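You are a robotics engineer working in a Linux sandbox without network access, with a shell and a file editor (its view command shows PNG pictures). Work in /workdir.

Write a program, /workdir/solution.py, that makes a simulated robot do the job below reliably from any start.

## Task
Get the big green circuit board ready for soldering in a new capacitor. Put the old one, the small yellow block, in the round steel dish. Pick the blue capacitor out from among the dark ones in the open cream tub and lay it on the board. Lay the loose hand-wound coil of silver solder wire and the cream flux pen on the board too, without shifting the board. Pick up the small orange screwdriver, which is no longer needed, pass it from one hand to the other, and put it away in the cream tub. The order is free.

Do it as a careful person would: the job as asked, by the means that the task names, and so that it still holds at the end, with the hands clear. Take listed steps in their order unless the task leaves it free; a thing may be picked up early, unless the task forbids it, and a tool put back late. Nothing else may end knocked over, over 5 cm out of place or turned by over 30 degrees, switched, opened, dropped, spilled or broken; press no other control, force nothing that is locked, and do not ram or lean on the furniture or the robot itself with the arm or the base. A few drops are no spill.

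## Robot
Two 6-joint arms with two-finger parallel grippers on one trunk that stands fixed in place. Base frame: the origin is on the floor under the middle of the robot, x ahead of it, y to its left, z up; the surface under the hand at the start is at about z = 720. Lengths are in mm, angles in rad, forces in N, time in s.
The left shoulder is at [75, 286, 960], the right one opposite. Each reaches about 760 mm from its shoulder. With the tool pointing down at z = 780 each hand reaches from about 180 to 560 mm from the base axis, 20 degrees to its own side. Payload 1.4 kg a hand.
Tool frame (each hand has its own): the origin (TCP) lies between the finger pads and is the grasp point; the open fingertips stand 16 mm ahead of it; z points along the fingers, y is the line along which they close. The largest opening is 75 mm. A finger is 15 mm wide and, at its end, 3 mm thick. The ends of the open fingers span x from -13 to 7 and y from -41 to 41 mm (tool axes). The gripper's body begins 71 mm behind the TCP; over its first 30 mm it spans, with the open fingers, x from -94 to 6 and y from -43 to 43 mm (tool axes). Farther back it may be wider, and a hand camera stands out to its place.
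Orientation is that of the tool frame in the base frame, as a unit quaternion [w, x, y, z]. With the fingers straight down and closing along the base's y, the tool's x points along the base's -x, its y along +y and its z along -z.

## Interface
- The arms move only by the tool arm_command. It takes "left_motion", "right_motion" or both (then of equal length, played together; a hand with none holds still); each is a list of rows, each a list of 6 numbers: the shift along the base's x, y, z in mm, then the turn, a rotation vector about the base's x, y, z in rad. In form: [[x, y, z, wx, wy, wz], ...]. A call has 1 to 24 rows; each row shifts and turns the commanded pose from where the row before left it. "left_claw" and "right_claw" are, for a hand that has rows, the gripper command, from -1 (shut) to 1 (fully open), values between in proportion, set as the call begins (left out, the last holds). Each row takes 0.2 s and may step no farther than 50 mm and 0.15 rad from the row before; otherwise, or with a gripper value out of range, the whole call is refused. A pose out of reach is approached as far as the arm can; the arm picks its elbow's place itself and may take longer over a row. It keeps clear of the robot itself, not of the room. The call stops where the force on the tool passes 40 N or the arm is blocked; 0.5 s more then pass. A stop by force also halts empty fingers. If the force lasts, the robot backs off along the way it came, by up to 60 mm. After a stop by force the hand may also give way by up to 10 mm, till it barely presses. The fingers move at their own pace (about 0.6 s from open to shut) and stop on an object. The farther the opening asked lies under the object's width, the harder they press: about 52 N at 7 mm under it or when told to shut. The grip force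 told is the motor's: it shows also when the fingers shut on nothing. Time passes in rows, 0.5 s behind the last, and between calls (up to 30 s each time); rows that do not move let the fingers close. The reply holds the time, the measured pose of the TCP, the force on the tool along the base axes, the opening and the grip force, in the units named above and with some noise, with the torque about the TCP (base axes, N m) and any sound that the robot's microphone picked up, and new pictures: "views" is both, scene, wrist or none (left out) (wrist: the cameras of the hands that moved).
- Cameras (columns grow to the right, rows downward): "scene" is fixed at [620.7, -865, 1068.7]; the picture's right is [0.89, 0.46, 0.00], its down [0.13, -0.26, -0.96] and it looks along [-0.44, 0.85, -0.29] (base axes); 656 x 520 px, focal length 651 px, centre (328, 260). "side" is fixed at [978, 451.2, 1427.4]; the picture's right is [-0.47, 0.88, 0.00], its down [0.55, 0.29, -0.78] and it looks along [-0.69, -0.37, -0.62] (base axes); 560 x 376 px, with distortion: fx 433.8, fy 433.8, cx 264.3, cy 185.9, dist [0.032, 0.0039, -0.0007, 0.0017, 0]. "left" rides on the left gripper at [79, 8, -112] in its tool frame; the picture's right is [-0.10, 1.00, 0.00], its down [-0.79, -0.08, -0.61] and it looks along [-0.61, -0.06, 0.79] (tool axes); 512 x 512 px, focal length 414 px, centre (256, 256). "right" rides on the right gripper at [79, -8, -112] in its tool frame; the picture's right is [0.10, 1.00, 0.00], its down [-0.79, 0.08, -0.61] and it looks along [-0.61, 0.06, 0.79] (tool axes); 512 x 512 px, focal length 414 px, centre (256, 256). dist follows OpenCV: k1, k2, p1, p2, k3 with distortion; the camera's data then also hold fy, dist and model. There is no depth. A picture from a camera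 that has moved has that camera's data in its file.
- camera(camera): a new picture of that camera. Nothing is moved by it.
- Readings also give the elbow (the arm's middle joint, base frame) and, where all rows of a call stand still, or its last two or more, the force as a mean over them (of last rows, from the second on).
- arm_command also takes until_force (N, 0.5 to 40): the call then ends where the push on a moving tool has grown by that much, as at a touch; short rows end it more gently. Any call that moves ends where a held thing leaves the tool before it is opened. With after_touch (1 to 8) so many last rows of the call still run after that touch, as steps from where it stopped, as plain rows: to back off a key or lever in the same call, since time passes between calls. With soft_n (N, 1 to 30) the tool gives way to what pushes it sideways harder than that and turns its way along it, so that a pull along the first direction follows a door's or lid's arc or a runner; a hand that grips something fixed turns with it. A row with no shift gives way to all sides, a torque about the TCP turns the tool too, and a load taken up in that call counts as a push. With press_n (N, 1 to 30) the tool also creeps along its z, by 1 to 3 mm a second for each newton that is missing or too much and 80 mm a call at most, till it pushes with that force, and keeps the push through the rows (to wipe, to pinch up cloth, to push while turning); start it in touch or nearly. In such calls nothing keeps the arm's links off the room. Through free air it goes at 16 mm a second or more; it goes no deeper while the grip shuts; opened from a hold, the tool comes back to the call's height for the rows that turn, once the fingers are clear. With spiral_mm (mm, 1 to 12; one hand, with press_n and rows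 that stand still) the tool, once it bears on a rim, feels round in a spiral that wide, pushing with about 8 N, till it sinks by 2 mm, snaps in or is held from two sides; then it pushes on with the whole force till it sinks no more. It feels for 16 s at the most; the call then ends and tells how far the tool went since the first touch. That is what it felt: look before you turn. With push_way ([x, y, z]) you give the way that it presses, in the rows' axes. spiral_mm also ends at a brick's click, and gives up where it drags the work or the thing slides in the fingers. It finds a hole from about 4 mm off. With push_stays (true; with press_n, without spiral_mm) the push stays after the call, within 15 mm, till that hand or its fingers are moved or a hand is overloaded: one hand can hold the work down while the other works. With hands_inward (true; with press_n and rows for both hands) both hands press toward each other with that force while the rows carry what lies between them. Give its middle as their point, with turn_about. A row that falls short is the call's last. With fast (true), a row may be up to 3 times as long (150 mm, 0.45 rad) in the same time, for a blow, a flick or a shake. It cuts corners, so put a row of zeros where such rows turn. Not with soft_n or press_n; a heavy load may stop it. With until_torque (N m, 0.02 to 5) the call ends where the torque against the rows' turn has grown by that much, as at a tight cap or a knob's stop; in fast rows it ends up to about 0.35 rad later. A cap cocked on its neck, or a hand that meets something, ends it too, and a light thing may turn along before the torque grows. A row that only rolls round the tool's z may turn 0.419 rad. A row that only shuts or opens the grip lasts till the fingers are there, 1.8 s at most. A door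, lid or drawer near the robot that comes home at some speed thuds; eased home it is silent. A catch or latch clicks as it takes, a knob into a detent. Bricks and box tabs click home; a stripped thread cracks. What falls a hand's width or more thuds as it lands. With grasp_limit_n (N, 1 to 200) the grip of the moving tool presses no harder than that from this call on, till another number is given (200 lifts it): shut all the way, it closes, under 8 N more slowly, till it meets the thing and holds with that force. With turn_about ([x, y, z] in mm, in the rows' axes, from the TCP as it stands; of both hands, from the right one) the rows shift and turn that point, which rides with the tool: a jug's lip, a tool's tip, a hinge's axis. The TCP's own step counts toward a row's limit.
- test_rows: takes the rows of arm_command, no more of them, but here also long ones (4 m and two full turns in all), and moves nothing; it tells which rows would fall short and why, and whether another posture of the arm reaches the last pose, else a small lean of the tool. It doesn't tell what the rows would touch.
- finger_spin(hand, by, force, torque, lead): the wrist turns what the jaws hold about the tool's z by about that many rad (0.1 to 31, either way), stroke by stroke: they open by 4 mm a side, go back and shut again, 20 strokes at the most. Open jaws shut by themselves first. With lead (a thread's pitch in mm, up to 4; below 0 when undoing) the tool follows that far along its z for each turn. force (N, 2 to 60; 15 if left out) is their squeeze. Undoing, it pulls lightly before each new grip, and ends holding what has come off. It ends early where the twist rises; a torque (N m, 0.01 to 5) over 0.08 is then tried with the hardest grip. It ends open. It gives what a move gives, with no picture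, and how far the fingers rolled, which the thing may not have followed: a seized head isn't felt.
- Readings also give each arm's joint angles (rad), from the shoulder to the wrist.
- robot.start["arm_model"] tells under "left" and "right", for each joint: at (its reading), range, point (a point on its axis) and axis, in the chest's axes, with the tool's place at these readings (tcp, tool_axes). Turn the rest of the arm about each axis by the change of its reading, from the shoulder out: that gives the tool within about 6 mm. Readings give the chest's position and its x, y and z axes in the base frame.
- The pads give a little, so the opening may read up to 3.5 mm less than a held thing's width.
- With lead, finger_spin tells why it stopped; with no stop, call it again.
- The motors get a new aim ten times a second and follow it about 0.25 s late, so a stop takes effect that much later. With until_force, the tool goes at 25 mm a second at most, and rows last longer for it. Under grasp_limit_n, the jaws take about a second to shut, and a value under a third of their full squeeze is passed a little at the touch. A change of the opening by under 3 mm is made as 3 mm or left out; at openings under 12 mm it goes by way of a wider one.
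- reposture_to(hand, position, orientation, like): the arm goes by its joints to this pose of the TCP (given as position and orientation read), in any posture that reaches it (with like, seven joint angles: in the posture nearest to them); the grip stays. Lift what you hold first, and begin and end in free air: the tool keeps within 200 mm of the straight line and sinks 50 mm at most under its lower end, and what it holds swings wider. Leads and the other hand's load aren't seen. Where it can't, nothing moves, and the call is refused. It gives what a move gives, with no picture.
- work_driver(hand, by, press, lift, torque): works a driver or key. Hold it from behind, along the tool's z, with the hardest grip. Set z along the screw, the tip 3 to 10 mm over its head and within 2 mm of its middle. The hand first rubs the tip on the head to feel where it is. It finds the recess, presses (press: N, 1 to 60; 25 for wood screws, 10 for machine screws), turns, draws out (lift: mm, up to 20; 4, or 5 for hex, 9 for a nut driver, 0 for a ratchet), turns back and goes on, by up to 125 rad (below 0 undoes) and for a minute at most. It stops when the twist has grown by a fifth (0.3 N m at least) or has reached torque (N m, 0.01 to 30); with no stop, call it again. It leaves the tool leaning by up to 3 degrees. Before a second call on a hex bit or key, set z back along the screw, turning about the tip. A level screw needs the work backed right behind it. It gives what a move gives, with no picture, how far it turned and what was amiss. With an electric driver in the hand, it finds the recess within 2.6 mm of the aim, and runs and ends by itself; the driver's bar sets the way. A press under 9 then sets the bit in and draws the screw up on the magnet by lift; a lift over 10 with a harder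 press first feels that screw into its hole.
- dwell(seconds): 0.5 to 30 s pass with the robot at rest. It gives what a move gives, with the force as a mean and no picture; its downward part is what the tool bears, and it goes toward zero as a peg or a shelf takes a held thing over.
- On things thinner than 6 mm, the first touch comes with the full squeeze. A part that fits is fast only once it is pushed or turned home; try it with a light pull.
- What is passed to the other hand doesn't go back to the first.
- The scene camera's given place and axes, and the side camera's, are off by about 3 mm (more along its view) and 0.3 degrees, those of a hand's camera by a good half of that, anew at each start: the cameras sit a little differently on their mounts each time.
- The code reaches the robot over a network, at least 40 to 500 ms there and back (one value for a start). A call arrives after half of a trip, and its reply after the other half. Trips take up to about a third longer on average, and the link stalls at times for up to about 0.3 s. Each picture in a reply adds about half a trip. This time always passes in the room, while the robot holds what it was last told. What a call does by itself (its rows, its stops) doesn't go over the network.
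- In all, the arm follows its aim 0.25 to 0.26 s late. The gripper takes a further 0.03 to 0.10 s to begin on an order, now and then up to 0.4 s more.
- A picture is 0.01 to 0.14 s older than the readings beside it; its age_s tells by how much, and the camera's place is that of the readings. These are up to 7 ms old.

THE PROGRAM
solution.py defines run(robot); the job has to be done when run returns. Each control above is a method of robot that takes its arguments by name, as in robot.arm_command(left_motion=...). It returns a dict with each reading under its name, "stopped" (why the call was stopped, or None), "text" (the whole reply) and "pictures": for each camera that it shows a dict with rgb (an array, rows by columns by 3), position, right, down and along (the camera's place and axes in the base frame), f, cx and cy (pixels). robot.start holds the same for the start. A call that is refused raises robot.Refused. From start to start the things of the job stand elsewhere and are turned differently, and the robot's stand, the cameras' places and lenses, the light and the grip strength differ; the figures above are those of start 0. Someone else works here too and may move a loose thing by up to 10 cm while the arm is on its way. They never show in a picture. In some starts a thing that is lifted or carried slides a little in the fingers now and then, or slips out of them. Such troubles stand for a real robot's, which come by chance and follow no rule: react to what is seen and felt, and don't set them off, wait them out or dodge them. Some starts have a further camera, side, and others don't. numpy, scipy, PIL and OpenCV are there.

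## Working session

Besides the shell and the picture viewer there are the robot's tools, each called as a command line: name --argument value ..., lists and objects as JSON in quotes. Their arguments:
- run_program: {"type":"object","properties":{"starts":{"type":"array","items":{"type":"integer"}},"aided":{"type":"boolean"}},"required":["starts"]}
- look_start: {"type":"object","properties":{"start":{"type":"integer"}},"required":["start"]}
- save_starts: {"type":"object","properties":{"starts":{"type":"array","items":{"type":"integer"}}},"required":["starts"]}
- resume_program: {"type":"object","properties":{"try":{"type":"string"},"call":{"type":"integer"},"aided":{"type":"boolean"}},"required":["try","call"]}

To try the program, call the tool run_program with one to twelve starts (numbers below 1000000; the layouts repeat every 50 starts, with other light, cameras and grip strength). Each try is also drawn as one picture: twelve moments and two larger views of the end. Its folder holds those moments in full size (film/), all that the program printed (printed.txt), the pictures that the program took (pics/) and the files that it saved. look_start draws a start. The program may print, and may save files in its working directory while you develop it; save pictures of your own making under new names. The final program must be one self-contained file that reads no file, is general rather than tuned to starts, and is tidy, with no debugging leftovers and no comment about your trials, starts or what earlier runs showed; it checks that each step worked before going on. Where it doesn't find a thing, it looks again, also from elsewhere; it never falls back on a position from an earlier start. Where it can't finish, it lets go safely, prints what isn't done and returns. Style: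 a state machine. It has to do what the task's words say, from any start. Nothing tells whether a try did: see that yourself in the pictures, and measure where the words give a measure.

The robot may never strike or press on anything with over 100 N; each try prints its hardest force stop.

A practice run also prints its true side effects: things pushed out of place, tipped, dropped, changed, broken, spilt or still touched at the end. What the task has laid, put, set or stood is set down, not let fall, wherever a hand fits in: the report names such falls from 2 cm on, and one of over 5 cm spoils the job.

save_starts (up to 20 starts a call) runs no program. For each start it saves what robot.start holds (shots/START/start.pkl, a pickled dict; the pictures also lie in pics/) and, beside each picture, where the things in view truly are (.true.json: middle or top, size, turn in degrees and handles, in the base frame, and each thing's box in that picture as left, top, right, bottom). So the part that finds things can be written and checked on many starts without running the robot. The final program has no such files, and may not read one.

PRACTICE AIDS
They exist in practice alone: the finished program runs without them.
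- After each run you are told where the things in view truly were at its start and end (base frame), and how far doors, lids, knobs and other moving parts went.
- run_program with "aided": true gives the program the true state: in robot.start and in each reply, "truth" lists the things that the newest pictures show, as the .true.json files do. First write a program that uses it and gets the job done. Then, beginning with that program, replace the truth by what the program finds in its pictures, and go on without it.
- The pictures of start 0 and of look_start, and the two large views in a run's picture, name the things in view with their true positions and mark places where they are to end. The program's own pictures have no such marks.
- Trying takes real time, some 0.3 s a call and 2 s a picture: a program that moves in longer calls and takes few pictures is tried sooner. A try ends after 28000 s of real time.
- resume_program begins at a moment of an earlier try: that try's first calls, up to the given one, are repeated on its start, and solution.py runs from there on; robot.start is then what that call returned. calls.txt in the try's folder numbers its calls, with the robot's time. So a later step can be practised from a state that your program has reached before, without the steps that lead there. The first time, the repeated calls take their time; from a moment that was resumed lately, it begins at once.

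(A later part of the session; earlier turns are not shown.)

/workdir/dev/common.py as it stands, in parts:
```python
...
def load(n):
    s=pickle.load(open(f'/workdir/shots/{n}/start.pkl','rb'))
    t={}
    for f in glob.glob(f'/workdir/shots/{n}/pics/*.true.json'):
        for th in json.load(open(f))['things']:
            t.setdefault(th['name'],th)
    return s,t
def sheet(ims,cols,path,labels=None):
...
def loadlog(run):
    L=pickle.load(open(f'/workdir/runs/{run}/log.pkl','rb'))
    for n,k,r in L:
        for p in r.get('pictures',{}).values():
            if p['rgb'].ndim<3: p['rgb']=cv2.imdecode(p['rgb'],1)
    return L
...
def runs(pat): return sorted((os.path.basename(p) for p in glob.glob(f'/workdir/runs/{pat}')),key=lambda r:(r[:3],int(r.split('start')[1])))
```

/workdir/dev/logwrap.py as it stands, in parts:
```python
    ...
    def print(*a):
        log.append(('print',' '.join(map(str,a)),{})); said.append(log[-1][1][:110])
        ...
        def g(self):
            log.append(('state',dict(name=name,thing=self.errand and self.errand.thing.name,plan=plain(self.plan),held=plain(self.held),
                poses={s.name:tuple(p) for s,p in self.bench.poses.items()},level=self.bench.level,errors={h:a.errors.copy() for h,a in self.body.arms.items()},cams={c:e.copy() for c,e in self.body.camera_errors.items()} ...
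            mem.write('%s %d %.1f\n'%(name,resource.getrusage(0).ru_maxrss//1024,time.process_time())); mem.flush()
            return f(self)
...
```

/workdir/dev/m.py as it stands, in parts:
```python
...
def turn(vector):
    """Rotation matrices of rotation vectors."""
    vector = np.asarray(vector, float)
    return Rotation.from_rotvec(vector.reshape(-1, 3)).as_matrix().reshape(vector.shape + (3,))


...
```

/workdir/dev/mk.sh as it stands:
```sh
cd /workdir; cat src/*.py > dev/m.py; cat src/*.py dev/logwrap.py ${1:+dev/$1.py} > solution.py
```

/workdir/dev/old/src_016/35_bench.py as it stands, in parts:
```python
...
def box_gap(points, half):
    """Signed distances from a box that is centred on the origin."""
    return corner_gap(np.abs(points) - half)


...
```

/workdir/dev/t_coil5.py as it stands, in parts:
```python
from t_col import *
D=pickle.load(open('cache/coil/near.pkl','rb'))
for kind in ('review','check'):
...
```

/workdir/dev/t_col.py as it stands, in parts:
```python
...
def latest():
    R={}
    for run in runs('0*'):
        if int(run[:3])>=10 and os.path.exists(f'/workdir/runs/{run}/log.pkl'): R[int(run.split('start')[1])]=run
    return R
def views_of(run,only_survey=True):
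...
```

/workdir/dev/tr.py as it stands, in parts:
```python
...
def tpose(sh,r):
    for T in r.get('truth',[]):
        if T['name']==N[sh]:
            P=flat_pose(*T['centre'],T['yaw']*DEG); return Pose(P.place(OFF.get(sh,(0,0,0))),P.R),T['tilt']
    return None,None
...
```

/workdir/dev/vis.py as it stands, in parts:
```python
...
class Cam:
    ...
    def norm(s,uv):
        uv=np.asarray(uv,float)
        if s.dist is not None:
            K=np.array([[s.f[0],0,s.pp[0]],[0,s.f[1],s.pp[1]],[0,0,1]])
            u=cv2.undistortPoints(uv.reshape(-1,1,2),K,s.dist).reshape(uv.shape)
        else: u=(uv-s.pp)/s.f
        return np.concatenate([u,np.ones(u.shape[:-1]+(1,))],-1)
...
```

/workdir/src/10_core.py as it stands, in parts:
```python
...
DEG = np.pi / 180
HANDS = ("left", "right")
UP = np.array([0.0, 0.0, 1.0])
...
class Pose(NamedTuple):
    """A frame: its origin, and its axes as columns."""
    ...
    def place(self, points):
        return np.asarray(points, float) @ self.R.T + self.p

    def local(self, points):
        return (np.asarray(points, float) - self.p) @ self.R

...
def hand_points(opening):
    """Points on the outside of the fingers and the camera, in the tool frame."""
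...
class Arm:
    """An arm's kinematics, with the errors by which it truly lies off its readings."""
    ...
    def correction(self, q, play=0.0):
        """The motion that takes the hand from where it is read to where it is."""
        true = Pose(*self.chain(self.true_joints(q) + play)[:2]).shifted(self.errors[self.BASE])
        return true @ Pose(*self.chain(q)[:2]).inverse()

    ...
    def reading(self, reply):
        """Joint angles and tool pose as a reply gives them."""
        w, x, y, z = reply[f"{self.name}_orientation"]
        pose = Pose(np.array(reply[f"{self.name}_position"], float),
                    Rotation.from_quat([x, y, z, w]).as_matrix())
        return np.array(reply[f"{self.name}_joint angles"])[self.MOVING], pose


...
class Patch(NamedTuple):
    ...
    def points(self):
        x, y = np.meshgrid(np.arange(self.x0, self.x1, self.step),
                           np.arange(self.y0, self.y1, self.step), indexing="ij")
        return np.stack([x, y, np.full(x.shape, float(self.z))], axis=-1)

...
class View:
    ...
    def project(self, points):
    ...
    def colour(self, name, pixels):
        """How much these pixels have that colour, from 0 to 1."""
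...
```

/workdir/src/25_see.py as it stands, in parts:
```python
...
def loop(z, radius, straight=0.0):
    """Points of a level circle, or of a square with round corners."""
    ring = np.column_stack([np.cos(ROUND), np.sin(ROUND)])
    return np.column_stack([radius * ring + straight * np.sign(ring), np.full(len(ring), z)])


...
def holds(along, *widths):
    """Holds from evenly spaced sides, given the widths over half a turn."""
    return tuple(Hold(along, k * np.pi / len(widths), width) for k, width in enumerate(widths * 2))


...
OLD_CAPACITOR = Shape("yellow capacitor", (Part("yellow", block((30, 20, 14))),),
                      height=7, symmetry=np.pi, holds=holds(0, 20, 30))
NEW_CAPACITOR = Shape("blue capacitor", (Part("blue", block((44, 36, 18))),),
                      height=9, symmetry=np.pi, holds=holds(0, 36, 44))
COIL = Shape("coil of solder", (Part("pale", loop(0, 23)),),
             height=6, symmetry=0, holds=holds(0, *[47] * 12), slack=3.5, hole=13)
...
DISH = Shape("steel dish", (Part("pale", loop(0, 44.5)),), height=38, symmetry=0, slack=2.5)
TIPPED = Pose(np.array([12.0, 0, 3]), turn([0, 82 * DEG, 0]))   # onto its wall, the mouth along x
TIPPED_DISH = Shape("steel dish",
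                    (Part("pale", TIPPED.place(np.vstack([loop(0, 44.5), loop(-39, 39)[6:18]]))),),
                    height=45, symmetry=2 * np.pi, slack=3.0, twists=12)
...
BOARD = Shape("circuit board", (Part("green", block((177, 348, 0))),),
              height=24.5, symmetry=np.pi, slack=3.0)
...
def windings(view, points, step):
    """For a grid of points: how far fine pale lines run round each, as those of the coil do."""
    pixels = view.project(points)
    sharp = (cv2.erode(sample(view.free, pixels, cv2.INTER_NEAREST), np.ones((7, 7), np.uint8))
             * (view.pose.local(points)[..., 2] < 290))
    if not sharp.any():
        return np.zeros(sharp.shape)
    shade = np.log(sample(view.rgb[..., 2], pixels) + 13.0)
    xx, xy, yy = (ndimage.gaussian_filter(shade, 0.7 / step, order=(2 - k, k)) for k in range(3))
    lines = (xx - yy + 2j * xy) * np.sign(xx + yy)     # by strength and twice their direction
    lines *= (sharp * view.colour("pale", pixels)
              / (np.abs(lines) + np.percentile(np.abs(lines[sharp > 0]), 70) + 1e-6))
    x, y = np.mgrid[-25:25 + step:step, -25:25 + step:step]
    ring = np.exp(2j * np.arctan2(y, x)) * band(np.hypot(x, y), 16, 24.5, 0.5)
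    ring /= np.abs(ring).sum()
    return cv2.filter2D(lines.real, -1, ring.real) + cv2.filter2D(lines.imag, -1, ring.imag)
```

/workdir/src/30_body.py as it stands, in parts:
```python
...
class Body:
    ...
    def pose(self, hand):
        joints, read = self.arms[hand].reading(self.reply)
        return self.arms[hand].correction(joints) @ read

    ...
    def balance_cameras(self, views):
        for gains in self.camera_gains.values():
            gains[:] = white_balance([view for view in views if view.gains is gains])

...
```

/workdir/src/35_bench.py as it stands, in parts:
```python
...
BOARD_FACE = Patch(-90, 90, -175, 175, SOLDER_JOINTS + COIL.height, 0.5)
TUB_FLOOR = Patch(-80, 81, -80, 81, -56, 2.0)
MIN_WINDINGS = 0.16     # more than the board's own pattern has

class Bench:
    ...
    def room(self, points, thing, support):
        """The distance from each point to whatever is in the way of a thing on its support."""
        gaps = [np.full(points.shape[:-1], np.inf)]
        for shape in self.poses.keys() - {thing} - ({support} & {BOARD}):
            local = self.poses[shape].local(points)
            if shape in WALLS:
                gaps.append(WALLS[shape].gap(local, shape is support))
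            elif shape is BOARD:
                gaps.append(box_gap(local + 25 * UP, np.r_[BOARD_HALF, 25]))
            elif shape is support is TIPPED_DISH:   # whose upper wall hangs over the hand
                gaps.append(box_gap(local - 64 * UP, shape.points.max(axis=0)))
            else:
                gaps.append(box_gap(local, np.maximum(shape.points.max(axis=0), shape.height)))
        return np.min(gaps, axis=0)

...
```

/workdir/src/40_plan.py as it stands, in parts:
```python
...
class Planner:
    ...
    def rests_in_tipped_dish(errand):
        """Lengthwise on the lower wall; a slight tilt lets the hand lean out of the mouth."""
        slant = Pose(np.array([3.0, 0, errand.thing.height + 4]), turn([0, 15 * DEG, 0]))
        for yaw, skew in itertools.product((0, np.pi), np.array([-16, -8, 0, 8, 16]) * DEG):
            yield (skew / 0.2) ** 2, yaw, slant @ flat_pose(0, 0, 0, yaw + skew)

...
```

```bash
cd /workdir; sed -i 's/slant = Pose(np.array(\[3.0, 0, errand.thing.height + 4\]), turn(\[0, 15 \* DEG, 0\]))/slant = Pose(np.array([2.0, 0, errand.thing.height + 4]), turn([0, 20 * DEG, 0]))/' src/40_plan.py; sed -i 's/^MIN_WINDINGS = 0.16 /MIN_WINDINGS = 0.17 /' src/35_bench.py; sh dev/mk.sh; cd dev; python3 t_tip.py | grep -v start
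```

```text
   9.204278921676657 right Hold(along=0, heading=3.141592653589793, width=20) [ 59.9 -23.4 -76.6] 8.227352105866242 [ 592.3 -197.3  747. ] [-86.6   0.  -50. ] [  -0. -100.    0.] -2.634336807392451
   9.204822906653261 right Hold(along=0, heading=3.141592653589793, width=20) [ 59.8 -23.5 -76.6] 8.227352105866135 [ 593.6 -196.6  748. ] [-86.6   0.  -50. ] [   0. -100.    0.] -2.634336807392337
   9.206855999501526 right Hold(along=0, heading=3.141592653589793, width=20) [ 59.8 -23.5 -76.6] 8.227352105866135 [ 589.8 -200.6  746. ] [-86.6   0.  -50. ] [  -0. -100.    0.] -2.634336807392337
```

run_program --starts '[40,90,140,190]' --aided true

```text
start 40: the program ran to its end; ended at 543 s after 257 calls; force stops 0; side effects: none; picture: runs/041_start40/film.png
truly, at the start (base frame, mm): yellow film capacitor middle [459.0, -295.0, 727.0], turned -22.0 degrees; steel dish middle [602.0, -174.0, 765.0], turned 127.0 degrees; blue film capacitor middle [429.0, 80.0, 752.0], turned 156.0 degrees; green circuit board middle [388.0, 441.0, 731.0], turned -168.0 degrees; hand coil of solder middle [584.0, 420.0, 728.0], turned 103.0 degrees; flux pen middle [315.0, -251.0, 728.0], turned -46.0 degrees; orange screwdriver middle [465.0, -403.0, 726.0], turned 158.0 degrees; open parts tub middle [388.0, 96.0, 755.0], turned 115.0 degrees; black one microfarad capacitor middle [338.0, 87.0, 752.0], turned -162.0 degrees; black one-point-five microfarad capacitor middle [389.0, 139.0, 730.0], turned -154.0 degrees; black two microfarad capacitor middle [333.0, 89.0, 733.0], turned -159.0 degrees; brown four microfarad capacitor middle [358.0, 42.0, 755.0], turned -172.0 degrees; black eight microfarad capacitor middle [436.0, 91.0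, 733.0], turned 116.0 degrees; black point-three microfarad capacitor middle [401.0, 68.0, 732.0], turned 118.0 degrees; brown five microfarad capacitor middle [357.0, 51.0, 734.0], turned -164.0 degrees; red test probe middle [580.0, 74.0, 731.0], turned -74.0 degrees
truly, at the end (base frame, mm): yellow film capacitor middle [598.0, -185.0, 735.0], turned 71.0 degrees; steel dish middle [602.0, -174.0, 765.0], turned 127.0 degrees; blue film capacitor middle [385.0, 457.0, 755.0], turned -106.0 degrees; green circuit board middle [388.0, 441.0, 731.0], turned -168.0 degrees; hand coil of solder middle [373.0, 560.0, 742.0], turned 76.0 degrees; flux pen middle [407.0, 359.0, 761.0], turned 74.0 degrees; orange screwdriver middle [374.0, 111.0, 740.0], turned -168.0 degrees; open parts tub middle [388.0, 96.0, 755.0], turned 115.0 degrees; forty-seven ohm resistor middle [600.0, 593.0, 725.0], turned -82.0 degrees; black one-point-five microfarad capacitor middle [389.0, 139.0, 730.0], turned -154.0 degrees; copper wire coil middle [696.0, 436.0, 775.0], turned -72.0 degrees; green nine-volt battery middle [670.0, 598.0, 728.0], turned -100.0 degrees; black one microfarad capacitor middle [338.0, 87.0, 752.0], turned -162.0 degrees
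truly, parts that move: crocodile clip jaw turns from 0 (shut) to 24 (open) degrees: -0 at the start, -0 to -0 on the way, -0 at the end; long-nose pliers handle turns from 0 (shut) to 32 (open) degrees: -0 at the start, -0 to -0 on the way, -0 at the end; wire strippers handle turns from 0 (shut) to 32 (open) degrees: -0 at the start, -0 to -0 on the way, -0 at the end
394 MB 1 ['coil of solder: it has shifted']

start 90: the program ran to its end; ended at 475 s after 244 calls; force stops 0; side effects: none; picture: runs/041_start90/film.png
truly, at the start (base frame, mm): yellow film capacitor middle [459.0, -295.0, 727.0], turned -22.0 degrees; steel dish middle [602.0, -174.0, 765.0], turned 127.0 degrees; blue film capacitor middle [429.0, 80.0, 752.0], turned 156.0 degrees; green circuit board middle [388.0, 441.0, 731.0], turned -168.0 degrees; hand coil of solder middle [584.0, 420.0, 728.0], turned 103.0 degrees; flux pen middle [315.0, -251.0, 728.0], turned -46.0 degrees; orange screwdriver middle [465.0, -403.0, 726.0], turned 158.0 degrees; open parts tub middle [388.0, 96.0, 755.0], turned 115.0 degrees; black one microfarad capacitor middle [338.0, 87.0, 752.0], turned -162.0 degrees; black two microfarad capacitor middle [333.0, 89.0, 733.0], turned -159.0 degrees; brown four microfarad capacitor middle [358.0, 42.0, 755.0], turned -172.0 degrees; black one-point-five microfarad capacitor middle [389.0, 139.0, 730.0], turned -154.0 degrees; brown five microfarad capacitor middle [357.0, 51.0, 734.0], turned -164.0 degrees; black point-three microfarad capacitor middle [401.0, 68.0, 732.0], turned 118.0 degrees; black eight microfarad capacitor middle [436.0, 91.0, 733.0], turned 116.0 degrees; red test probe middle [580.0, 74.0, 731.0], turned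 -74.0 degrees
truly, at the end (base frame, mm): yellow film capacitor middle [598.0, -183.0, 735.0], turned 70.0 degrees; steel dish middle [602.0, -174.0, 765.0], turned 127.0 degrees; blue film capacitor middle [385.0, 457.0, 755.0], turned -109.0 degrees; green circuit board middle [388.0, 441.0, 731.0], turned -168.0 degrees; hand coil of solder middle [375.0, 557.0, 742.0], turned 73.0 degrees; flux pen middle [402.0, 372.0, 760.0], turned 71.0 degrees; orange screwdriver middle [367.0, 112.0, 729.0], turned -176.0 degrees; open parts tub middle [388.0, 96.0, 755.0], turned 115.0 degrees; forty-seven ohm resistor middle [600.0, 593.0, 725.0], turned -82.0 degrees; black one-point-five microfarad capacitor middle [389.0, 139.0, 730.0], turned -155.0 degrees; copper wire coil middle [696.0, 436.0, 775.0], turned -72.0 degrees; green nine-volt battery middle [670.0, 598.0, 728.0], turned -100.0 degrees
truly, parts that move: long-nose pliers handle turns from 0 (shut) to 32 (open) degrees: -0 at the start, -0 to -0 on the way, -0 at the end; crocodile clip jaw turns from 0 (shut) to 24 (open) degrees: -0 at the start, -0 to -0 on the way, -0 at the end; wire strippers handle turns from 0 (shut) to 32 (open) degrees: -0 at the start, -0 to -0 on the way, -0 at the end
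390 MB 0 []

start 140: the program ran to its end; ended at 531 s after 258 calls; force stops 0; side effects: none; picture: runs/041_start140/film.png
truly, at the start (base frame, mm): yellow film capacitor middle [459.0, -295.0, 727.0], turned -22.0 degrees; steel dish middle [602.0, -174.0, 765.0], turned 127.0 degrees; blue film capacitor middle [429.0, 80.0, 752.0], turned 156.0 degrees; green circuit board middle [388.0, 441.0, 731.0], turned -168.0 degrees; hand coil of solder middle [584.0, 420.0, 728.0], turned 103.0 degrees; flux pen middle [315.0, -251.0, 728.0], turned -46.0 degrees; orange screwdriver middle [465.0, -403.0, 726.0], turned 158.0 degrees; open parts tub middle [388.0, 96.0, 755.0], turned 115.0 degrees; black one microfarad capacitor middle [338.0, 87.0, 752.0], turned -162.0 degrees; black one-point-five microfarad capacitor middle [389.0, 139.0, 730.0], turned -154.0 degrees; black two microfarad capacitor middle [333.0, 89.0, 733.0], turned -159.0 degrees; brown four microfarad capacitor middle [358.0, 42.0, 755.0], turned -172.0 degrees; black eight microfarad capacitor middle [436.0, 91.0, 733.0], turned 116.0 degrees; black point-three microfarad capacitor middle [401.0, 68.0, 732.0], turned 118.0 degrees; brown five microfarad capacitor middle [357.0, 51.0, 734.0], turned -164.0 degrees; ring magnifier middle [616.0, 222.0, 732.0], turned -90.0 degrees
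truly, at the end (base frame, mm): steel dish middle [602.0, -174.0, 765.0], turned 128.0 degrees; blue film capacitor middle [387.0, 456.0, 755.0], turned -101.0 degrees; green circuit board middle [388.0, 441.0, 731.0], turned -168.0 degrees; hand coil of solder middle [378.0, 558.0, 742.0], turned 66.0 degrees; flux pen middle [405.0, 354.0, 762.0], turned 79.0 degrees; orange screwdriver middle [373.0, 113.0, 740.0], turned -167.0 degrees; open parts tub middle [388.0, 96.0, 755.0], turned 115.0 degrees; forty-seven ohm resistor middle [600.0, 593.0, 725.0], turned -82.0 degrees; black one-point-five microfarad capacitor middle [389.0, 139.0, 730.0], turned -155.0 degrees; copper wire coil middle [696.0, 436.0, 775.0], turned -72.0 degrees; green nine-volt battery middle [670.0, 598.0, 728.0], turned -100.0 degrees; black one microfarad capacitor middle [338.0, 87.0, 752.0], turned -162.0 degrees
truly, parts that move: crocodile clip jaw turns from 0 (shut) to 24 (open) degrees: -0 at the start, -0 to -0 on the way, -0 at the end; long-nose pliers handle turns from 0 (shut) to 32 (open) degrees: -0 at the start, -0 to -0 on the way, -0 at the end; wire strippers handle turns from 0 (shut) to 32 (open) degrees: -0 at the start, -0 to -0 on the way, -0 at the end
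394 MB 1 ['yellow capacitor: it has shifted']

start 190: the program ran to its end; ended at 533 s after 244 calls; force stops 0; side effects: none; picture: runs/041_start190/film.png
truly, at the start (base frame, mm): yellow film capacitor middle [459.0, -295.0, 727.0], turned -22.0 degrees; steel dish middle [602.0, -174.0, 765.0], turned 127.0 degrees; blue film capacitor middle [429.0, 80.0, 752.0], turned 156.0 degrees; green circuit board middle [388.0, 441.0, 731.0], turned -168.0 degrees; hand coil of solder middle [584.0, 420.0, 728.0], turned 103.0 degrees; flux pen middle [315.0, -251.0, 728.0], turned -46.0 degrees; orange screwdriver middle [465.0, -403.0, 726.0], turned 158.0 degrees; open parts tub middle [388.0, 96.0, 755.0], turned 115.0 degrees; black one microfarad capacitor middle [338.0, 87.0, 752.0], turned -162.0 degrees; brown four microfarad capacitor middle [358.0, 42.0, 755.0], turned -172.0 degrees; black one-point-five microfarad capacitor middle [389.0, 139.0, 730.0], turned -154.0 degrees; black two microfarad capacitor middle [333.0, 89.0, 733.0], turned -159.0 degrees; brown five microfarad capacitor middle [357.0, 51.0, 734.0], turned -164.0 degrees; black eight microfarad capacitor middle [436.0, 91.0, 733.0], turned 116.0 degrees; black point-three microfarad capacitor middle [401.0, 68.0, 732.0], turned 118.0 degrees; black wire offcut middle [572.0, -164.0, 726.0]
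truly, at the end (base frame, mm): steel dish middle [602.0, -174.0, 765.0], turned 127.0 degrees; blue film capacitor middle [384.0, 455.0, 755.0], turned -107.0 degrees; green circuit board middle [388.0, 441.0, 731.0], turned -168.0 degrees; hand coil of solder middle [374.0, 558.0, 742.0], turned 76.0 degrees; flux pen middle [403.0, 370.0, 760.0], turned 73.0 degrees; orange screwdriver middle [358.0, 152.0, 729.0], turned -155.0 degrees; open parts tub middle [388.0, 96.0, 755.0], turned 115.0 degrees; forty-seven ohm resistor middle [600.0, 593.0, 725.0], turned -82.0 degrees; black one-point-five microfarad capacitor middle [389.0, 139.0, 730.0], turned -154.0 degrees; copper wire coil middle [696.0, 436.0, 775.0], turned -72.0 degrees; green nine-volt battery middle [670.0, 598.0, 728.0], turned -100.0 degrees
truly, parts that move: crocodile clip jaw turns from 0 (shut) to 24 (open) degrees: -0 at the start, -0 to -0 on the way, -0 at the end; long-nose pliers handle turns from 0 (shut) to 32 (open) degrees: -0 at the start, -0 to -0 on the way, -0 at the end; wire strippers handle turns from 0 (shut) to 32 (open) degrees: -0 at the start, -0 to -0 on the way, -0 at the end
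371 MB 0 []
```

```bash
cd /workdir/dev; python3 - <<'E'
from tr import *
for run in runs('041*'):
    L=loadlog(run); call=0; on=False; A={h:Arm(h,L[0][2]) for h in HANDS}; print(run)
    for n,k,r in L[1:]:
        if n=='state':
            on=k['thing']==OLD_CAPACITOR.name and k['name'] in('set_down','check'); nm=k['name']
            for h in HANDS: A[h].errors=k['errors'][h]
        if n not in('state','print','fit'): call+=1
        if on and n=='arm_command':
            q,P=A['right'].reading(r); P=A['right'].correction(q)@P; T,t=tpose(OLD_CAPACITOR,r)
            print(' ',nm,call,P.p,'slant %.0f'%(np.arccos(-P.R[2,2])/DEG),'low %.0f'%P.place(hand_points(29))[:,2].min(),r['right_wrist_force'],r['stopped'],T and T.p,t)
E
```

```text
041_start40
  set_down 88 [ 569.8 -259.4  812.9] slant 60 low 775 [-1.9, -0.6, 2.8] None [ 579. -248.  806.] 20
  set_down 89 [ 582.8 -214.1  765.5] slant 60 low 728 [-3.3, -0.8, 2.8] None [ 593. -203.  760.] 20
  set_down 90 [ 586.4 -205.5  754.2] slant 60 low 717 [-4.4, 0.1, 2.6] None [ 596. -194.  748.] 20
  set_down 91 [ 588.4 -197.4  746.5] slant 60 low 710 [-3.9, -0.9, 2.8] None [ 599. -187.  741.] 19
  set_down 92 [ 588.7 -198.2  747.2] slant 60 low 710 [2.4, -1.2, -1.2] None [ 598. -185.  735.] 1
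  check 93 [ 586.5 -212.8  760.9] slant 59 low 725 [4.1, 0.2, -2.2] None [ 598. -185.  735.] 1
  check 94 [ 578.8 -232.3  782.3] slant 59 low 747 [1.4, 0.7, -0.8] None [ 598. -185.  735.] 1
  check 95 [ 562.6 -264.8  813.1] slant 60 low 777 [-0.1, 0.5, -1.9] None [ 598. -185.  735.] 1
  check 96 [ 561.4 -282.6  837.1] slant 60 low 801 [6.9, -2.8, -2.9] None [ 598. -185.  735.] 1
  check 97 [ 561.4 -282.8  837.3] slant 60 low 800 [1.8, 0.3, -2.4] None [ 598. -185.  735.] 1
041_start90
  set_down 88 [ 569.9 -263.1  810.7] slant 60 low 773 [4.1, -2.1, -0.2] None [ 578. -247.  806.] 20
  set_down 89 [ 585.3 -214.9  763.3] slant 60 low 725 [-3.4, -1.2, 2.8] None [ 594. -200.  760.] 20
  set_down 90 [ 589.  -206.3  752.7] slant 60 low 715 [-7.6, 1.1, 2.6] None [ 597. -191.  749.] 20
  set_down 91 [ 589.3 -199.6  744.5] slant 60 low 707 [-5.8, -0.5, 3.5] None [ 598. -184.  741.] 20
  set_down 92 [ 589.8 -200.5  744.8] slant 60 low 708 [0.1, -0.5, -0.4] None [ 598. -183.  735.] 2
  check 93 [ 588.3 -214.4  760.2] slant 60 low 723 [5.2, -0.2, -2.8] None [ 598. -183.  735.] 2
  check 94 [ 576.8 -235.   778.9] slant 60 low 742 [1.2, 0.6, -1.8] None [ 598. -183.  735.] 2
  check 95 [ 568.1 -267.   813.1] slant 59 low 777 [0.1, 0.2, -2.6] None [ 598. -183.  735.] 2
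  check 96 [ 560.5 -287.3  835.7] slant 60 low 798 [-0.2, 1.4, -2.7] None [ 598. -183.  735.] 2
  check 97 [ 561.1 -287.4  836.7] slant 60 low 799 [0.1, 1.0, -2.7] None [ 598. -183.  735.] 2
041_start140
  set_down 103 [ 567.  -257.8  809.4] slant 40 low 792 [-2.4, 0.8, 1.2] None [ 575. -249.  800.] 21
  set_down 104 [ 581.6 -214.5  766.1] slant 40 low 748 [-0.3, -1.2, 1.1] None [ 590. -205.  757.] 21
  set_down 105 [ 587.5 -204.2  755.7] slant 40 low 738 [-9.8, 0.6, 3.9] None [ 596. -195.  748.] 21
  set_down 106 [ 588.2 -197.1  747.2] slant 40 low 729 [-8.2, 0.6, 2.6] None [ 597. -188.  739.] 21
  set_down 107 [ 588.7 -197.9  747.9] slant 40 low 730 [0.1, 0.1, 0.3] None [ 597. -187.  735.] 1
  check 108 [ 584.6 -210.9  762.3] slant 40 low 745 [1.0, 0.3, -1.1] None [ 597. -187.  735.] 1
  check 109 [ 577.3 -231.5  783.3] slant 40 low 766 [9.7, -2.2, -4.1] None [ 597. -187.  735.] 1
  check 110 [ 563.8 -265.8  814.3] slant 40 low 797 [2.7, 0.2, -2.8] None [ 597. -187.  735.] 1
  check 111 [ 560.1 -281.5  835.3] slant 40 low 818 [6.6, -1.0, -4.4] None [ 597. -187.  735.] 1
  check 112 [ 561.3 -281.3  840.3] slant 41 low 822 [2.0, -1.0, -1.7] None [ 597. -187.  735.] 1
041_start190
  set_down 88 [ 570.6 -261.5  812.6] slant 60 low 774 [-1.7, 0.7, 2.6] None [ 579. -252.  807.] 20
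  set_down 89 [ 582.8 -215.4  760.6] slant 60 low 722 [-3.8, 0.3, 1.7] None [ 591. -205.  756.] 20
  set_down 90 [ 588.2 -206.3  752.8] slant 60 low 715 [-6.8, 0.2, 3.0] None [ 596. -197.  748.] 19
  set_down 91 [ 590.7 -200.   744.9] slant 60 low 708 [-9.2, 1.3, 3.0] None [ 599. -190.  740.] 19
  set_down 92 [ 592.1 -199.5  745.6] slant 60 low 708 [-3.3, -0.5, 2.3] None [ 597. -188.  735.] 1
  check 93 [ 589.3 -212.4  760.2] slant 60 low 723 [-1.4, 1.3, -0.5] None [ 597. -188.  735.] 1
  check 94 [ 581.5 -234.   781.7] slant 60 low 745 [4.8, -0.3, -2.3] None [ 597. -188.  735.] 1
  check 95 [ 567.2 -267.8  815.5] slant 60 low 778 [0.9, 1.2, -2.6] None [ 597. -188.  735.] 1
  check 96 [ 563.2 -285.1  834.9] slant 60 low 797 [-0.3, 1.4, -2.9] None [ 597. -188.  735.] 1
  check 97 [ 564.2 -285.   837.8] slant 60 low 800 [0.8, 0.0, -1.9] None [ 597. -188.  735.] 1
```

View /workdir/runs/041_start40/film.png

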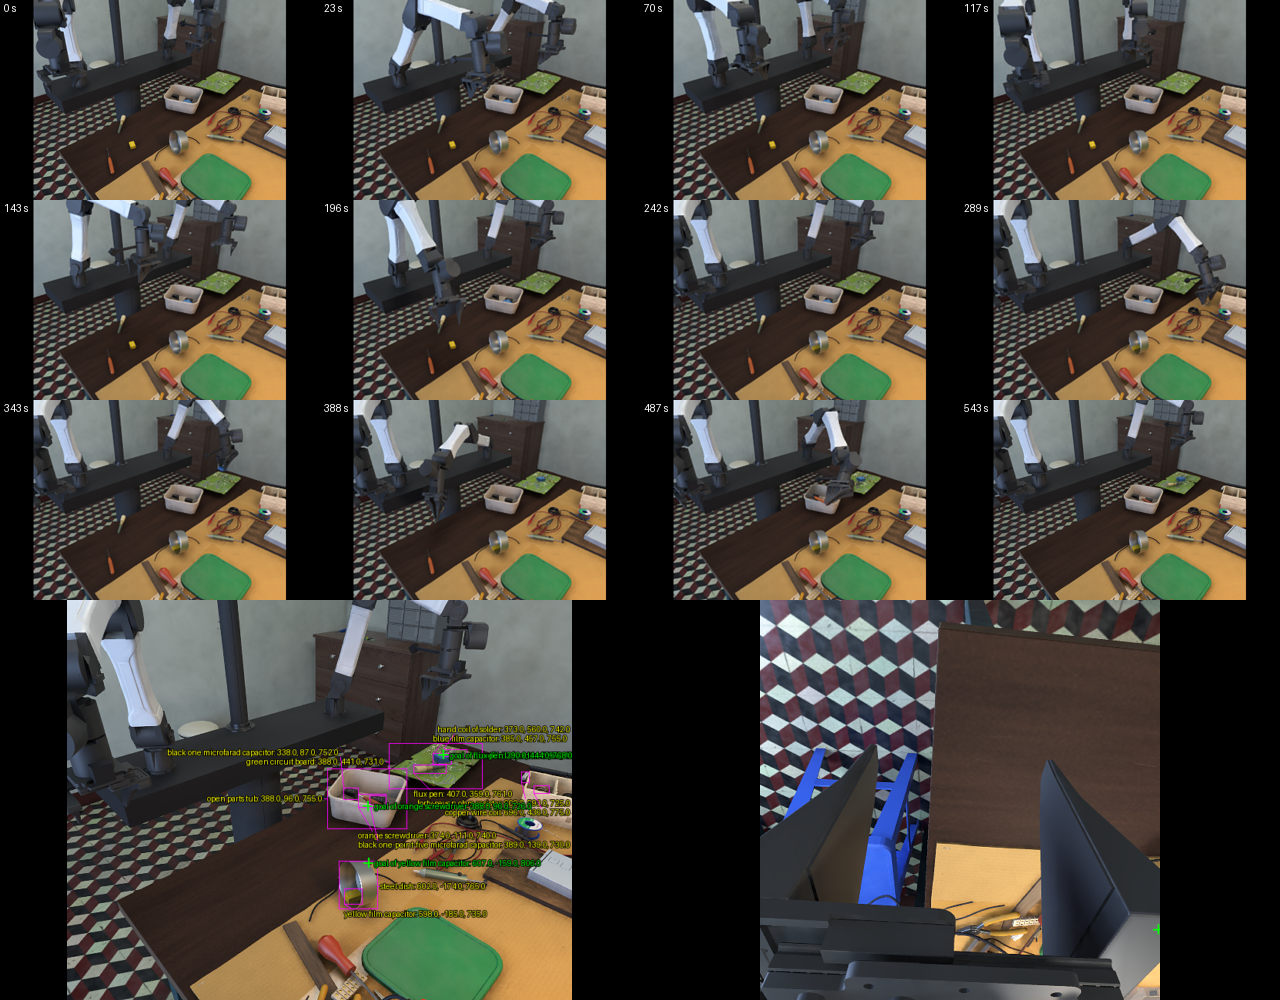

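```bash
cd /workdir; python3 - <<'E'
f='/workdir/src/35_bench.py'; s=open(f).read()
a='''            elif shape is support is TIPPED_DISH:   # whose upper wall hangs over the hand
                gaps.append(box_gap(local - 64 * UP, shape.points.max(axis=0)))
'''
b='''            elif shape is support is TIPPED_DISH:
                upper_wall = box_gap(local - 64 * UP, shape.points.max(axis=0))
                gaps += [upper_wall, points[..., 2] - self.level]
'''
assert a in s; open(f,'w').write(s.replace(a,b))
E
sh dev/mk.sh; cd dev; python3 t_tip.py | grep -v start
cat > t_coil6.py <<'E'
# windings where no coil is on the board: all hand pictures before it is lifted
from t_col import *
R=[]
for s,run in latest().items():
    if int(run[:3])<19: continue
    r=views_of(run,False)
    if not r: continue
    b,V,P=r; b.balance_cameras([v for v in V if v.state is None or v.state['name']=='survey']); g=P[BOARD].place(BOARD_FACE.points()); S=[]
    for v in V:
        if v.state and v.state['thing']==COIL.name and v.state['name']=='carry': break
        S.append(windings(v,g,.5).max())
    R.append((round(float(max(S)),3),s))
print(len(R),sorted(R)[::-1][:8],sorted(R)[len(R)//2])
E
time python3 t_coil6.py
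```

```text
   14.513668210774934 right Hold(along=0, heading=3.141592653589793, width=20) [-16.2   6.3 -98.5] 9.397048543628546 [ 595.1 -189.1  750.4] [-50.    0.  -86.6] [  0. 100.  -0.] -0.6224750733112216
   14.186895004139625 right Hold(along=0, heading=3.141592653589793, width=20) [-16.2   6.3 -98.5] 9.069644092108163 [ 596.4 -188.4  751.3] [-50.    0.  -86.6] [  0. 100.  -0.] -0.6224750733111648
   13.908606521955269 right Hold(along=0, heading=3.141592653589793, width=20) [-16.2   6.4 -98.5] 8.77596153761652 [ 592.6 -192.5  749.4] [-50.    0.  -86.6] [  0. 100.  -0.] -0.6224750733111613
68 [(0.168, 80), (0.164, 59), (0.162, 114), (0.161, 102), (0.16, 109), (0.155, 85), (0.152, 75), (0.146, 264)] (0.106, 105)
real	2m29.280s
user	2m18.130s
sys	0m2.341s
```

```bash
cd /workdir/dev; cat > t_coil7.py <<'E'
from t_col import *
LT=latest(); ims=[];lab=[]
for s in (80,59,114,102,109,85,75,264):
    b,V,P=views_of(LT[s],False); b.balance_cameras([v for v in V if v.state is None or v.state['name']=='survey']); g=P[BOARD].place(BOARD_FACE.points()); S=[]
    for v in V:
        if v.state and v.state['thing']==COIL.name and v.state['name']=='carry': break
        w=windings(v,g,.5); S.append((w.max(),g.reshape(-1,3)[w.argmax()],v))
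    w,p,v=max(S,key=lambda e:e[0]); print(s,round(w,3),P[BOARD].local(p),v.state and v.state['name'],v.pose.local(p))
    im=v.rgb.copy(); cv2.polylines(im,[v.project(p+loop(0,26)).astype(np.int32)],True,(255,0,0)); ims.append(cv2.resize(im,(384,384))); lab.append(s)
sheet(ims,4,'a.png',lab)
E
python3 t_coil7.py
```

```text
80 0.168 [26. 81.  9.] survey [ -19.8 -139.5  268.4]
59 0.164 [25.  79.5  9. ] survey [ -15.9 -148.7  276. ]
114 0.162 [-22.5 -86.    9. ] survey [-78.2 -83.2 225.8]
102 0.161 [-28.  -80.5   9. ] survey [  68.3 -150.9  267.9]
109 0.16 [26. 80.  9.] survey [ -14.5 -141.5  276.1]
85 0.155 [25.  79.5  9. ] survey [  -6.4 -151.1  268.6]
75 0.152 [25. 84.  9.] survey [ -33.5 -119.8  263.5]
264 0.146 [-23.  -82.5   9. ] survey [ -20.2 -110.1  270.1]
```

View /workdir/dev/a.png

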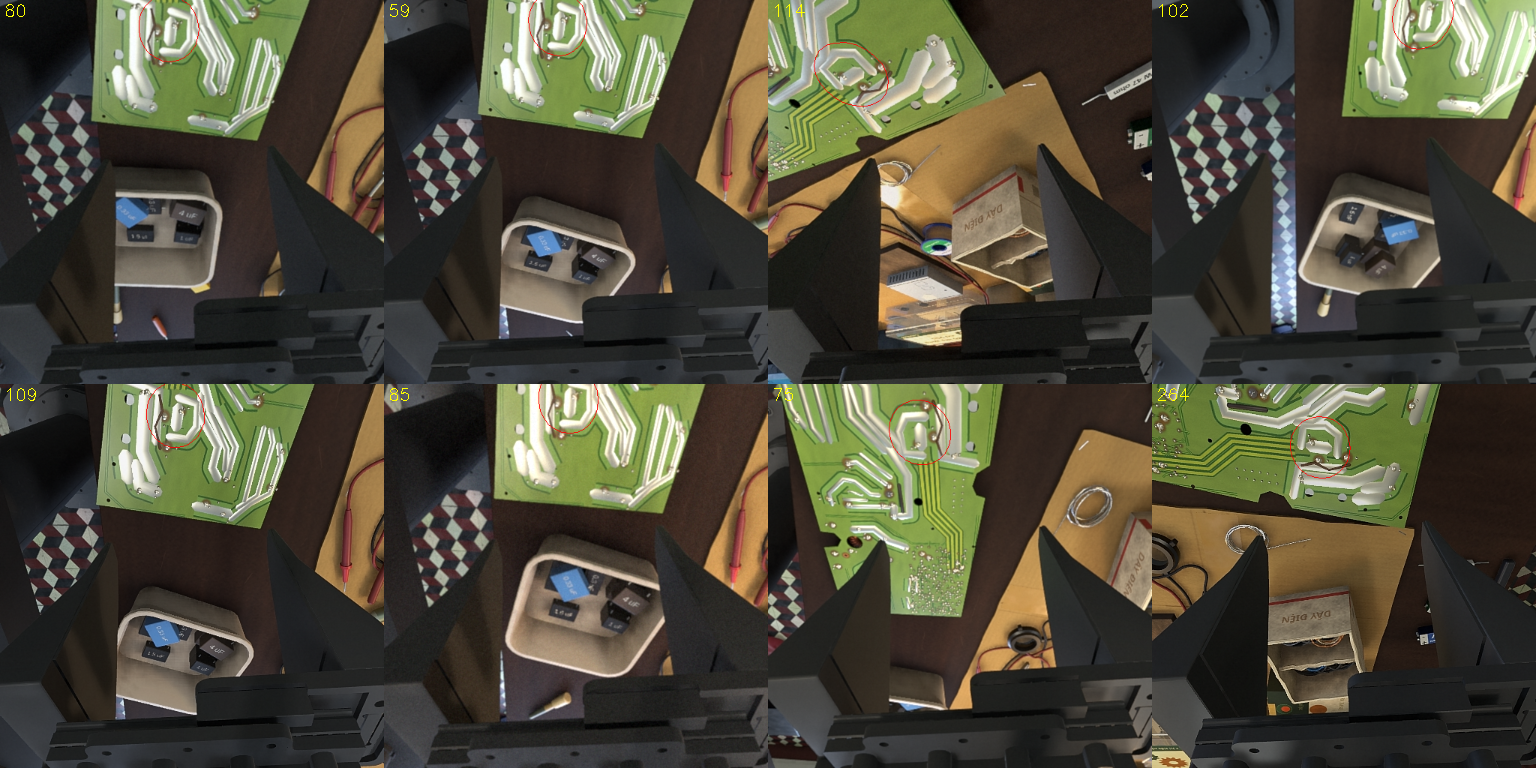

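```bash
cd /workdir/dev; cat > t_coil8.py <<'E'
from t_col import *
import inspect
LT=latest(); NEG=[]
for s in (80,59,114,102,109,85,75,264,227,255,272,213):
    b,V,P=views_of(LT[s]); b.balance_cameras(V); g=P[BOARD].place(BOARD_FACE.points())
    NEG+=[(v,P[BOARD]) for v in V if windings(v,g,.5).max()>.115]
D=[d for d in pickle.load(open('cache/coil/near.pkl','rb')) if d['kind']=='review']
src=inspect.getsource(m.windings)
for name,reps in [('now',[]),('s.5',[('0.7 /','0.5 /')]),('s.5 p85',[('0.7 /','0.5 /'),(', 70)',', 85)')]),
                  ('local',[('(np.abs(lines) + np','(cv2.blur(np.abs(lines),(15,15)) + np.abs(lines) + np')]),
                  ('dark',[('view.colour("pale", pixels)','view.colour("pale", pixels)*(xx+yy>0)')]),
                  ('bright',[('view.colour("pale", pixels)','view.colour("pale", pixels)*(xx+yy<0)')]),
                  ('s.5 dark',[('0.7 /','0.5 /'),('view.colour("pale", pixels)','view.colour("pale", pixels)*(xx+yy>0)')])]:
    t=src
    for a,c in reps: assert a in t; t=t.replace(a,c)
    G=dict(vars(m)); exec(t,G); f=G['windings']
    neg=[f(v,B.place(BOARD_FACE.points()),.5).max() for v,B in NEG]; pos=[];far=[]
    for d in D:
        g=Pose(*d['poses'][BOARD.name]).place(BOARD_FACE.points()); S=f(d['view'],g,.5); dist=np.linalg.norm((g-d['T'][0])[...,:2],axis=-1)
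        pos.append(S[dist<22].max()); far.append(S[dist>55].max())
    print(name,'pos',np.percentile(pos,(0,5,50))*100,'neg',np.percentile(neg,(50,100))*100,'far %.1f'%(100*max(far)),'ratio %.2f'%(min(pos)/max(neg+far)))
E
time python3 t_coil8.py
```

```text
now pos [20.1 22.9 25.9] neg [15.7 16.8] far 11.4 ratio 1.20
s.5 pos [22.2 24.1 27.3] neg [14.8 16. ] far 12.2 ratio 1.39
s.5 p85 pos [17.7 18.9 21.8] neg [11.4 12.3] far 9.6 ratio 1.44
local pos [13.6 15.  17.1] neg [10.7 11.5] far 8.5 ratio 1.19
dark pos [4.7 5.8 9.5] neg [5.8 6.3] far 5.9 ratio 0.75
bright pos [12.  14.1 16.9] neg [10.7 11.2] far 9.0 ratio 1.08
s.5 dark pos [ 6.2  7.2 11. ] neg [5.4 6.1] far 5.5 ratio 1.02
real	1m12.239s
user	1m12.866s
sys	0m1.768s
```

```bash
cd /workdir; sed -i 's|shade, 0.7 / step|shade, 0.5 / step|' src/25_see.py; sed -i 's/^MIN_WINDINGS = 0.17 /MIN_WINDINGS = 0.19 /' src/35_bench.py; sh dev/mk.sh; grep -n "0.5 / step\|^MIN_WIND" solution.py; cd dev; python3 - <<'E'
from common import *
ims=[];lab=[]
for f in sorted(glob.glob('/workdir/runs/038_start48/pics/*.json')):
    n=os.path.basename(f)[:-5]; j=json.load(open(f))
    if int(n[:3])>225 and n[4:] in('left','right') and j['position'][2]<940:
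        print(n,np.round(j['position'])); ims.append(cv2.imread(f[:-5]+'.png')[...,::-1]); lab.append(n); 
        ims[-1]=(j['position'][2],ims[-1],n)
ims.sort(key=lambda e:e[0]); sheet([e[1] for e in ims[:2]],2,'a.png',[e[2] for e in ims[:2]])
E
```

```text
789:    xx, xy, yy = (ndimage.gaussian_filter(shade, 0.5 / step, order=(2 - k, k)) for k in range(3))
977:MIN_WINDINGS = 0.19     # more than the board's own pattern has
328_left [235. 674. 860.]
```

View /workdir/dev/a.png

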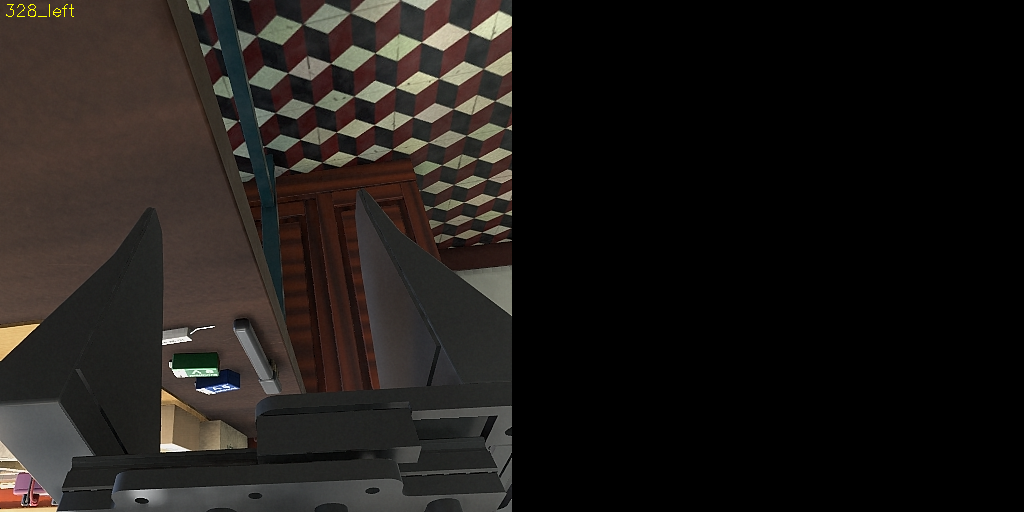

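```bash
cd /workdir; python3 - <<'E'
f='/workdir/src/25_see.py'; s=open(f).read()
for a in ('holds=holds(0, 20, 30))','holds=holds(0, 36, 44))'):
    assert s.count(a)==1; s=s.replace(a,a[:-1]+', twists=2)')
a='''    """For a grid of points: how far fine pale lines run round each, as those of the coil do."""
'''
b='''    """For a grid of points close to the camera: how well fine pale lines run in a ring round
    each point, as the turns of the coil do."""
'''
assert a in s; s=s.replace(a,b)
a='''TIPPED = Pose(np.array([12.0, 0, 3]), turn([0, 82 * DEG, 0]))   # onto its wall, the mouth along x
'''
b='''# A dish that lies on its wall, with the mouth along x.  Low down it only mirrors the bench.
TIPPED = Pose(np.array([12.0, 0, 3]), turn([0, 82 * DEG, 0]))
'''
assert a in s; s=s.replace(a,b)
open(f,'w').write(s)
E
cat src/*.py > solution.py; cp solution.py dev/m.py; awk 'length>100' solution.py; diff dev/final_candidate2.py solution.py | grep '^>' | cut -c3-
```

```text
    def at_height(self, z, along=UP):
        return self.shifted((z - self.p[2]) * along / along[2])
    twists: int = 1     # how many turns to try, as its footprint does not tell them apart
                      height=7, symmetry=np.pi, holds=holds(0, 20, 30), twists=2)
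                      height=9, symmetry=np.pi, holds=holds(0, 36, 44), twists=2)
# A dish that lies on its wall, with the mouth along x.  Low down it only mirrors the bench.
TIPPED = Pose(np.array([12.0, 0, 3]), turn([0, 82 * DEG, 0]))
TIPPED_DISH = Shape("steel dish",
                    (Part("pale", TIPPED.place(np.vstack([loop(0, 44.5), loop(-39, 39)[6:18]]))),),
                    height=45, symmetry=2 * np.pi, slack=3.0, twists=12)
GOALS = (BOARD, TUB, DISH, TIPPED_DISH)
            for cell in peaks for twist in np.arange(shape.twists) * shape.symmetry / shape.twists]


def windings(view, points, step):
    """For a grid of points close to the camera: how well fine pale lines run in a ring round
    each point, as the turns of the coil do."""
    pixels = view.project(points)
    sharp = (cv2.erode(sample(view.free, pixels, cv2.INTER_NEAREST), np.ones((7, 7), np.uint8))
             * (view.pose.local(points)[..., 2] < 290))
    if not sharp.any():
        return np.zeros(sharp.shape)
    shade = np.log(sample(view.rgb[..., 2], pixels) + 13.0)
    xx, xy, yy = (ndimage.gaussian_filter(shade, 0.5 / step, order=(2 - k, k)) for k in range(3))
    lines = (xx - yy + 2j * xy) * np.sign(xx + yy)     # by strength and twice their direction
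    lines *= (sharp * view.colour("pale", pixels)
              / (np.abs(lines) + np.percentile(np.abs(lines[sharp > 0]), 70) + 1e-6))
    x, y = np.mgrid[-25:25 + step:step, -25:25 + step:step]
    ring = np.exp(2j * np.arctan2(y, x)) * band(np.hypot(x, y), 16, 24.5, 0.5)
    ring /= np.abs(ring).sum()
    return cv2.filter2D(lines.real, -1, ring.real) + cv2.filter2D(lines.imag, -1, ring.imag)
FLOORS = {BOARD: SOLDER_JOINTS, TUB: -WALLS[TUB].depth, DISH: -WALLS[DISH].depth, TIPPED_DISH: -38}
BOARD_FACE = Patch(-90, 90, -175, 175, SOLDER_JOINTS + COIL.height, 0.5)
MIN_WINDINGS = 0.19     # more than the board's own pattern has
        return -box_gap(local[..., :2], goal.points.max(axis=0)[:2])
        return Pose(pose.place(FLOORS[goal] * UP), pose.R)
            elif shape is support is TIPPED_DISH:
                upper_wall = box_gap(local - 64 * UP, shape.points.max(axis=0))
                gaps += [upper_wall, points[..., 2] - self.level]
    def find_coil_on_board(self, views):
        """There the coil is known by its windings, since the board's tracks have its colour."""
        points = self.poses[BOARD].place(BOARD_FACE.points())
        scores = np.max([windings(view, points, BOARD_FACE.step) for view in views], axis=0)
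        seen = scores.max() > MIN_WINDINGS
        if seen:
            self.poses[COIL] = flat_pose(*points.reshape(-1, 3)[scores.argmax()])
        return seen

        if shape is COIL and self.support(pose.p) is BOARD:
            return self.find_coil_on_board(views)
        if shape is COIL and BOARD in self.first_poses and self.find_coil_on_board(views):
            return True
        found = [self.search(shape, self.first_views)
                 for shape in (BOARD, TUB, DISH, *BLOCKS, *RODS, COIL)]
    ahead: np.ndarray = -UP     # the direction in which the hand comes in
                tools = [c.tool.at_height(z, c.ahead) if z else c.tool for c in contacts]
    def rests_in_tipped_dish(errand):
        """Lengthwise on the lower wall; a slight tilt lets the hand lean out of the mouth."""
        slant = Pose(np.array([2.0, 0, errand.thing.height + 4]), turn([0, 20 * DEG, 0]))
        for yaw, skew in itertools.product((0, np.pi), np.array([-16, -8, 0, 8, 16]) * DEG):
            yield (skew / 0.2) ** 2, yaw, slant @ flat_pose(0, 0, 0, yaw + skew)

    @staticmethod
        options = {BOARD: self.rests_on_board, TIPPED_DISH: self.rests_in_tipped_dish,
        opening, ahead, contacts = held.hold.width + RELEASE_PLAY, -UP, []
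        if errand.goal is TIPPED_DISH:
            ahead = unit(ahead - self.bench.poses[TIPPED_DISH].R[:, 0])
                                        rest @ roll, rest @ grip, opening, ahead=ahead))
    def rise(self, hand, along=UP):
        """Go up in a line to where the hand is free, in short steps while among things."""
                self.body.steer(hand, start.at_height(min(height + step, TRAVEL_Z), along))
        self.reach(contact.hand, contact.tool.at_height(TRAVEL_Z, contact.ahead))
        if self.surveys < MAX_SURVEYS and not (all_found and min(sightings) >= MIN_SIGHTINGS):
            return State.SURVEY
        if DISH not in bench.poses and bench.search(TIPPED_DISH, bench.first_views):
            self.locate(TIPPED_DISH)
            self.errands[0] = Errand(OLD_CAPACITOR, TIPPED_DISH)
        return State.CHOOSE
        self.settle(plan.hand, plan.tool.at_height(TRAVEL_Z - 24, plan.ahead))
        left = self.feel(plan.hand, plan.tool, plan.ahead)
        hand, ahead, self.plan = self.plan.hand, self.plan.ahead, None
        self.rise(hand, ahead)
```

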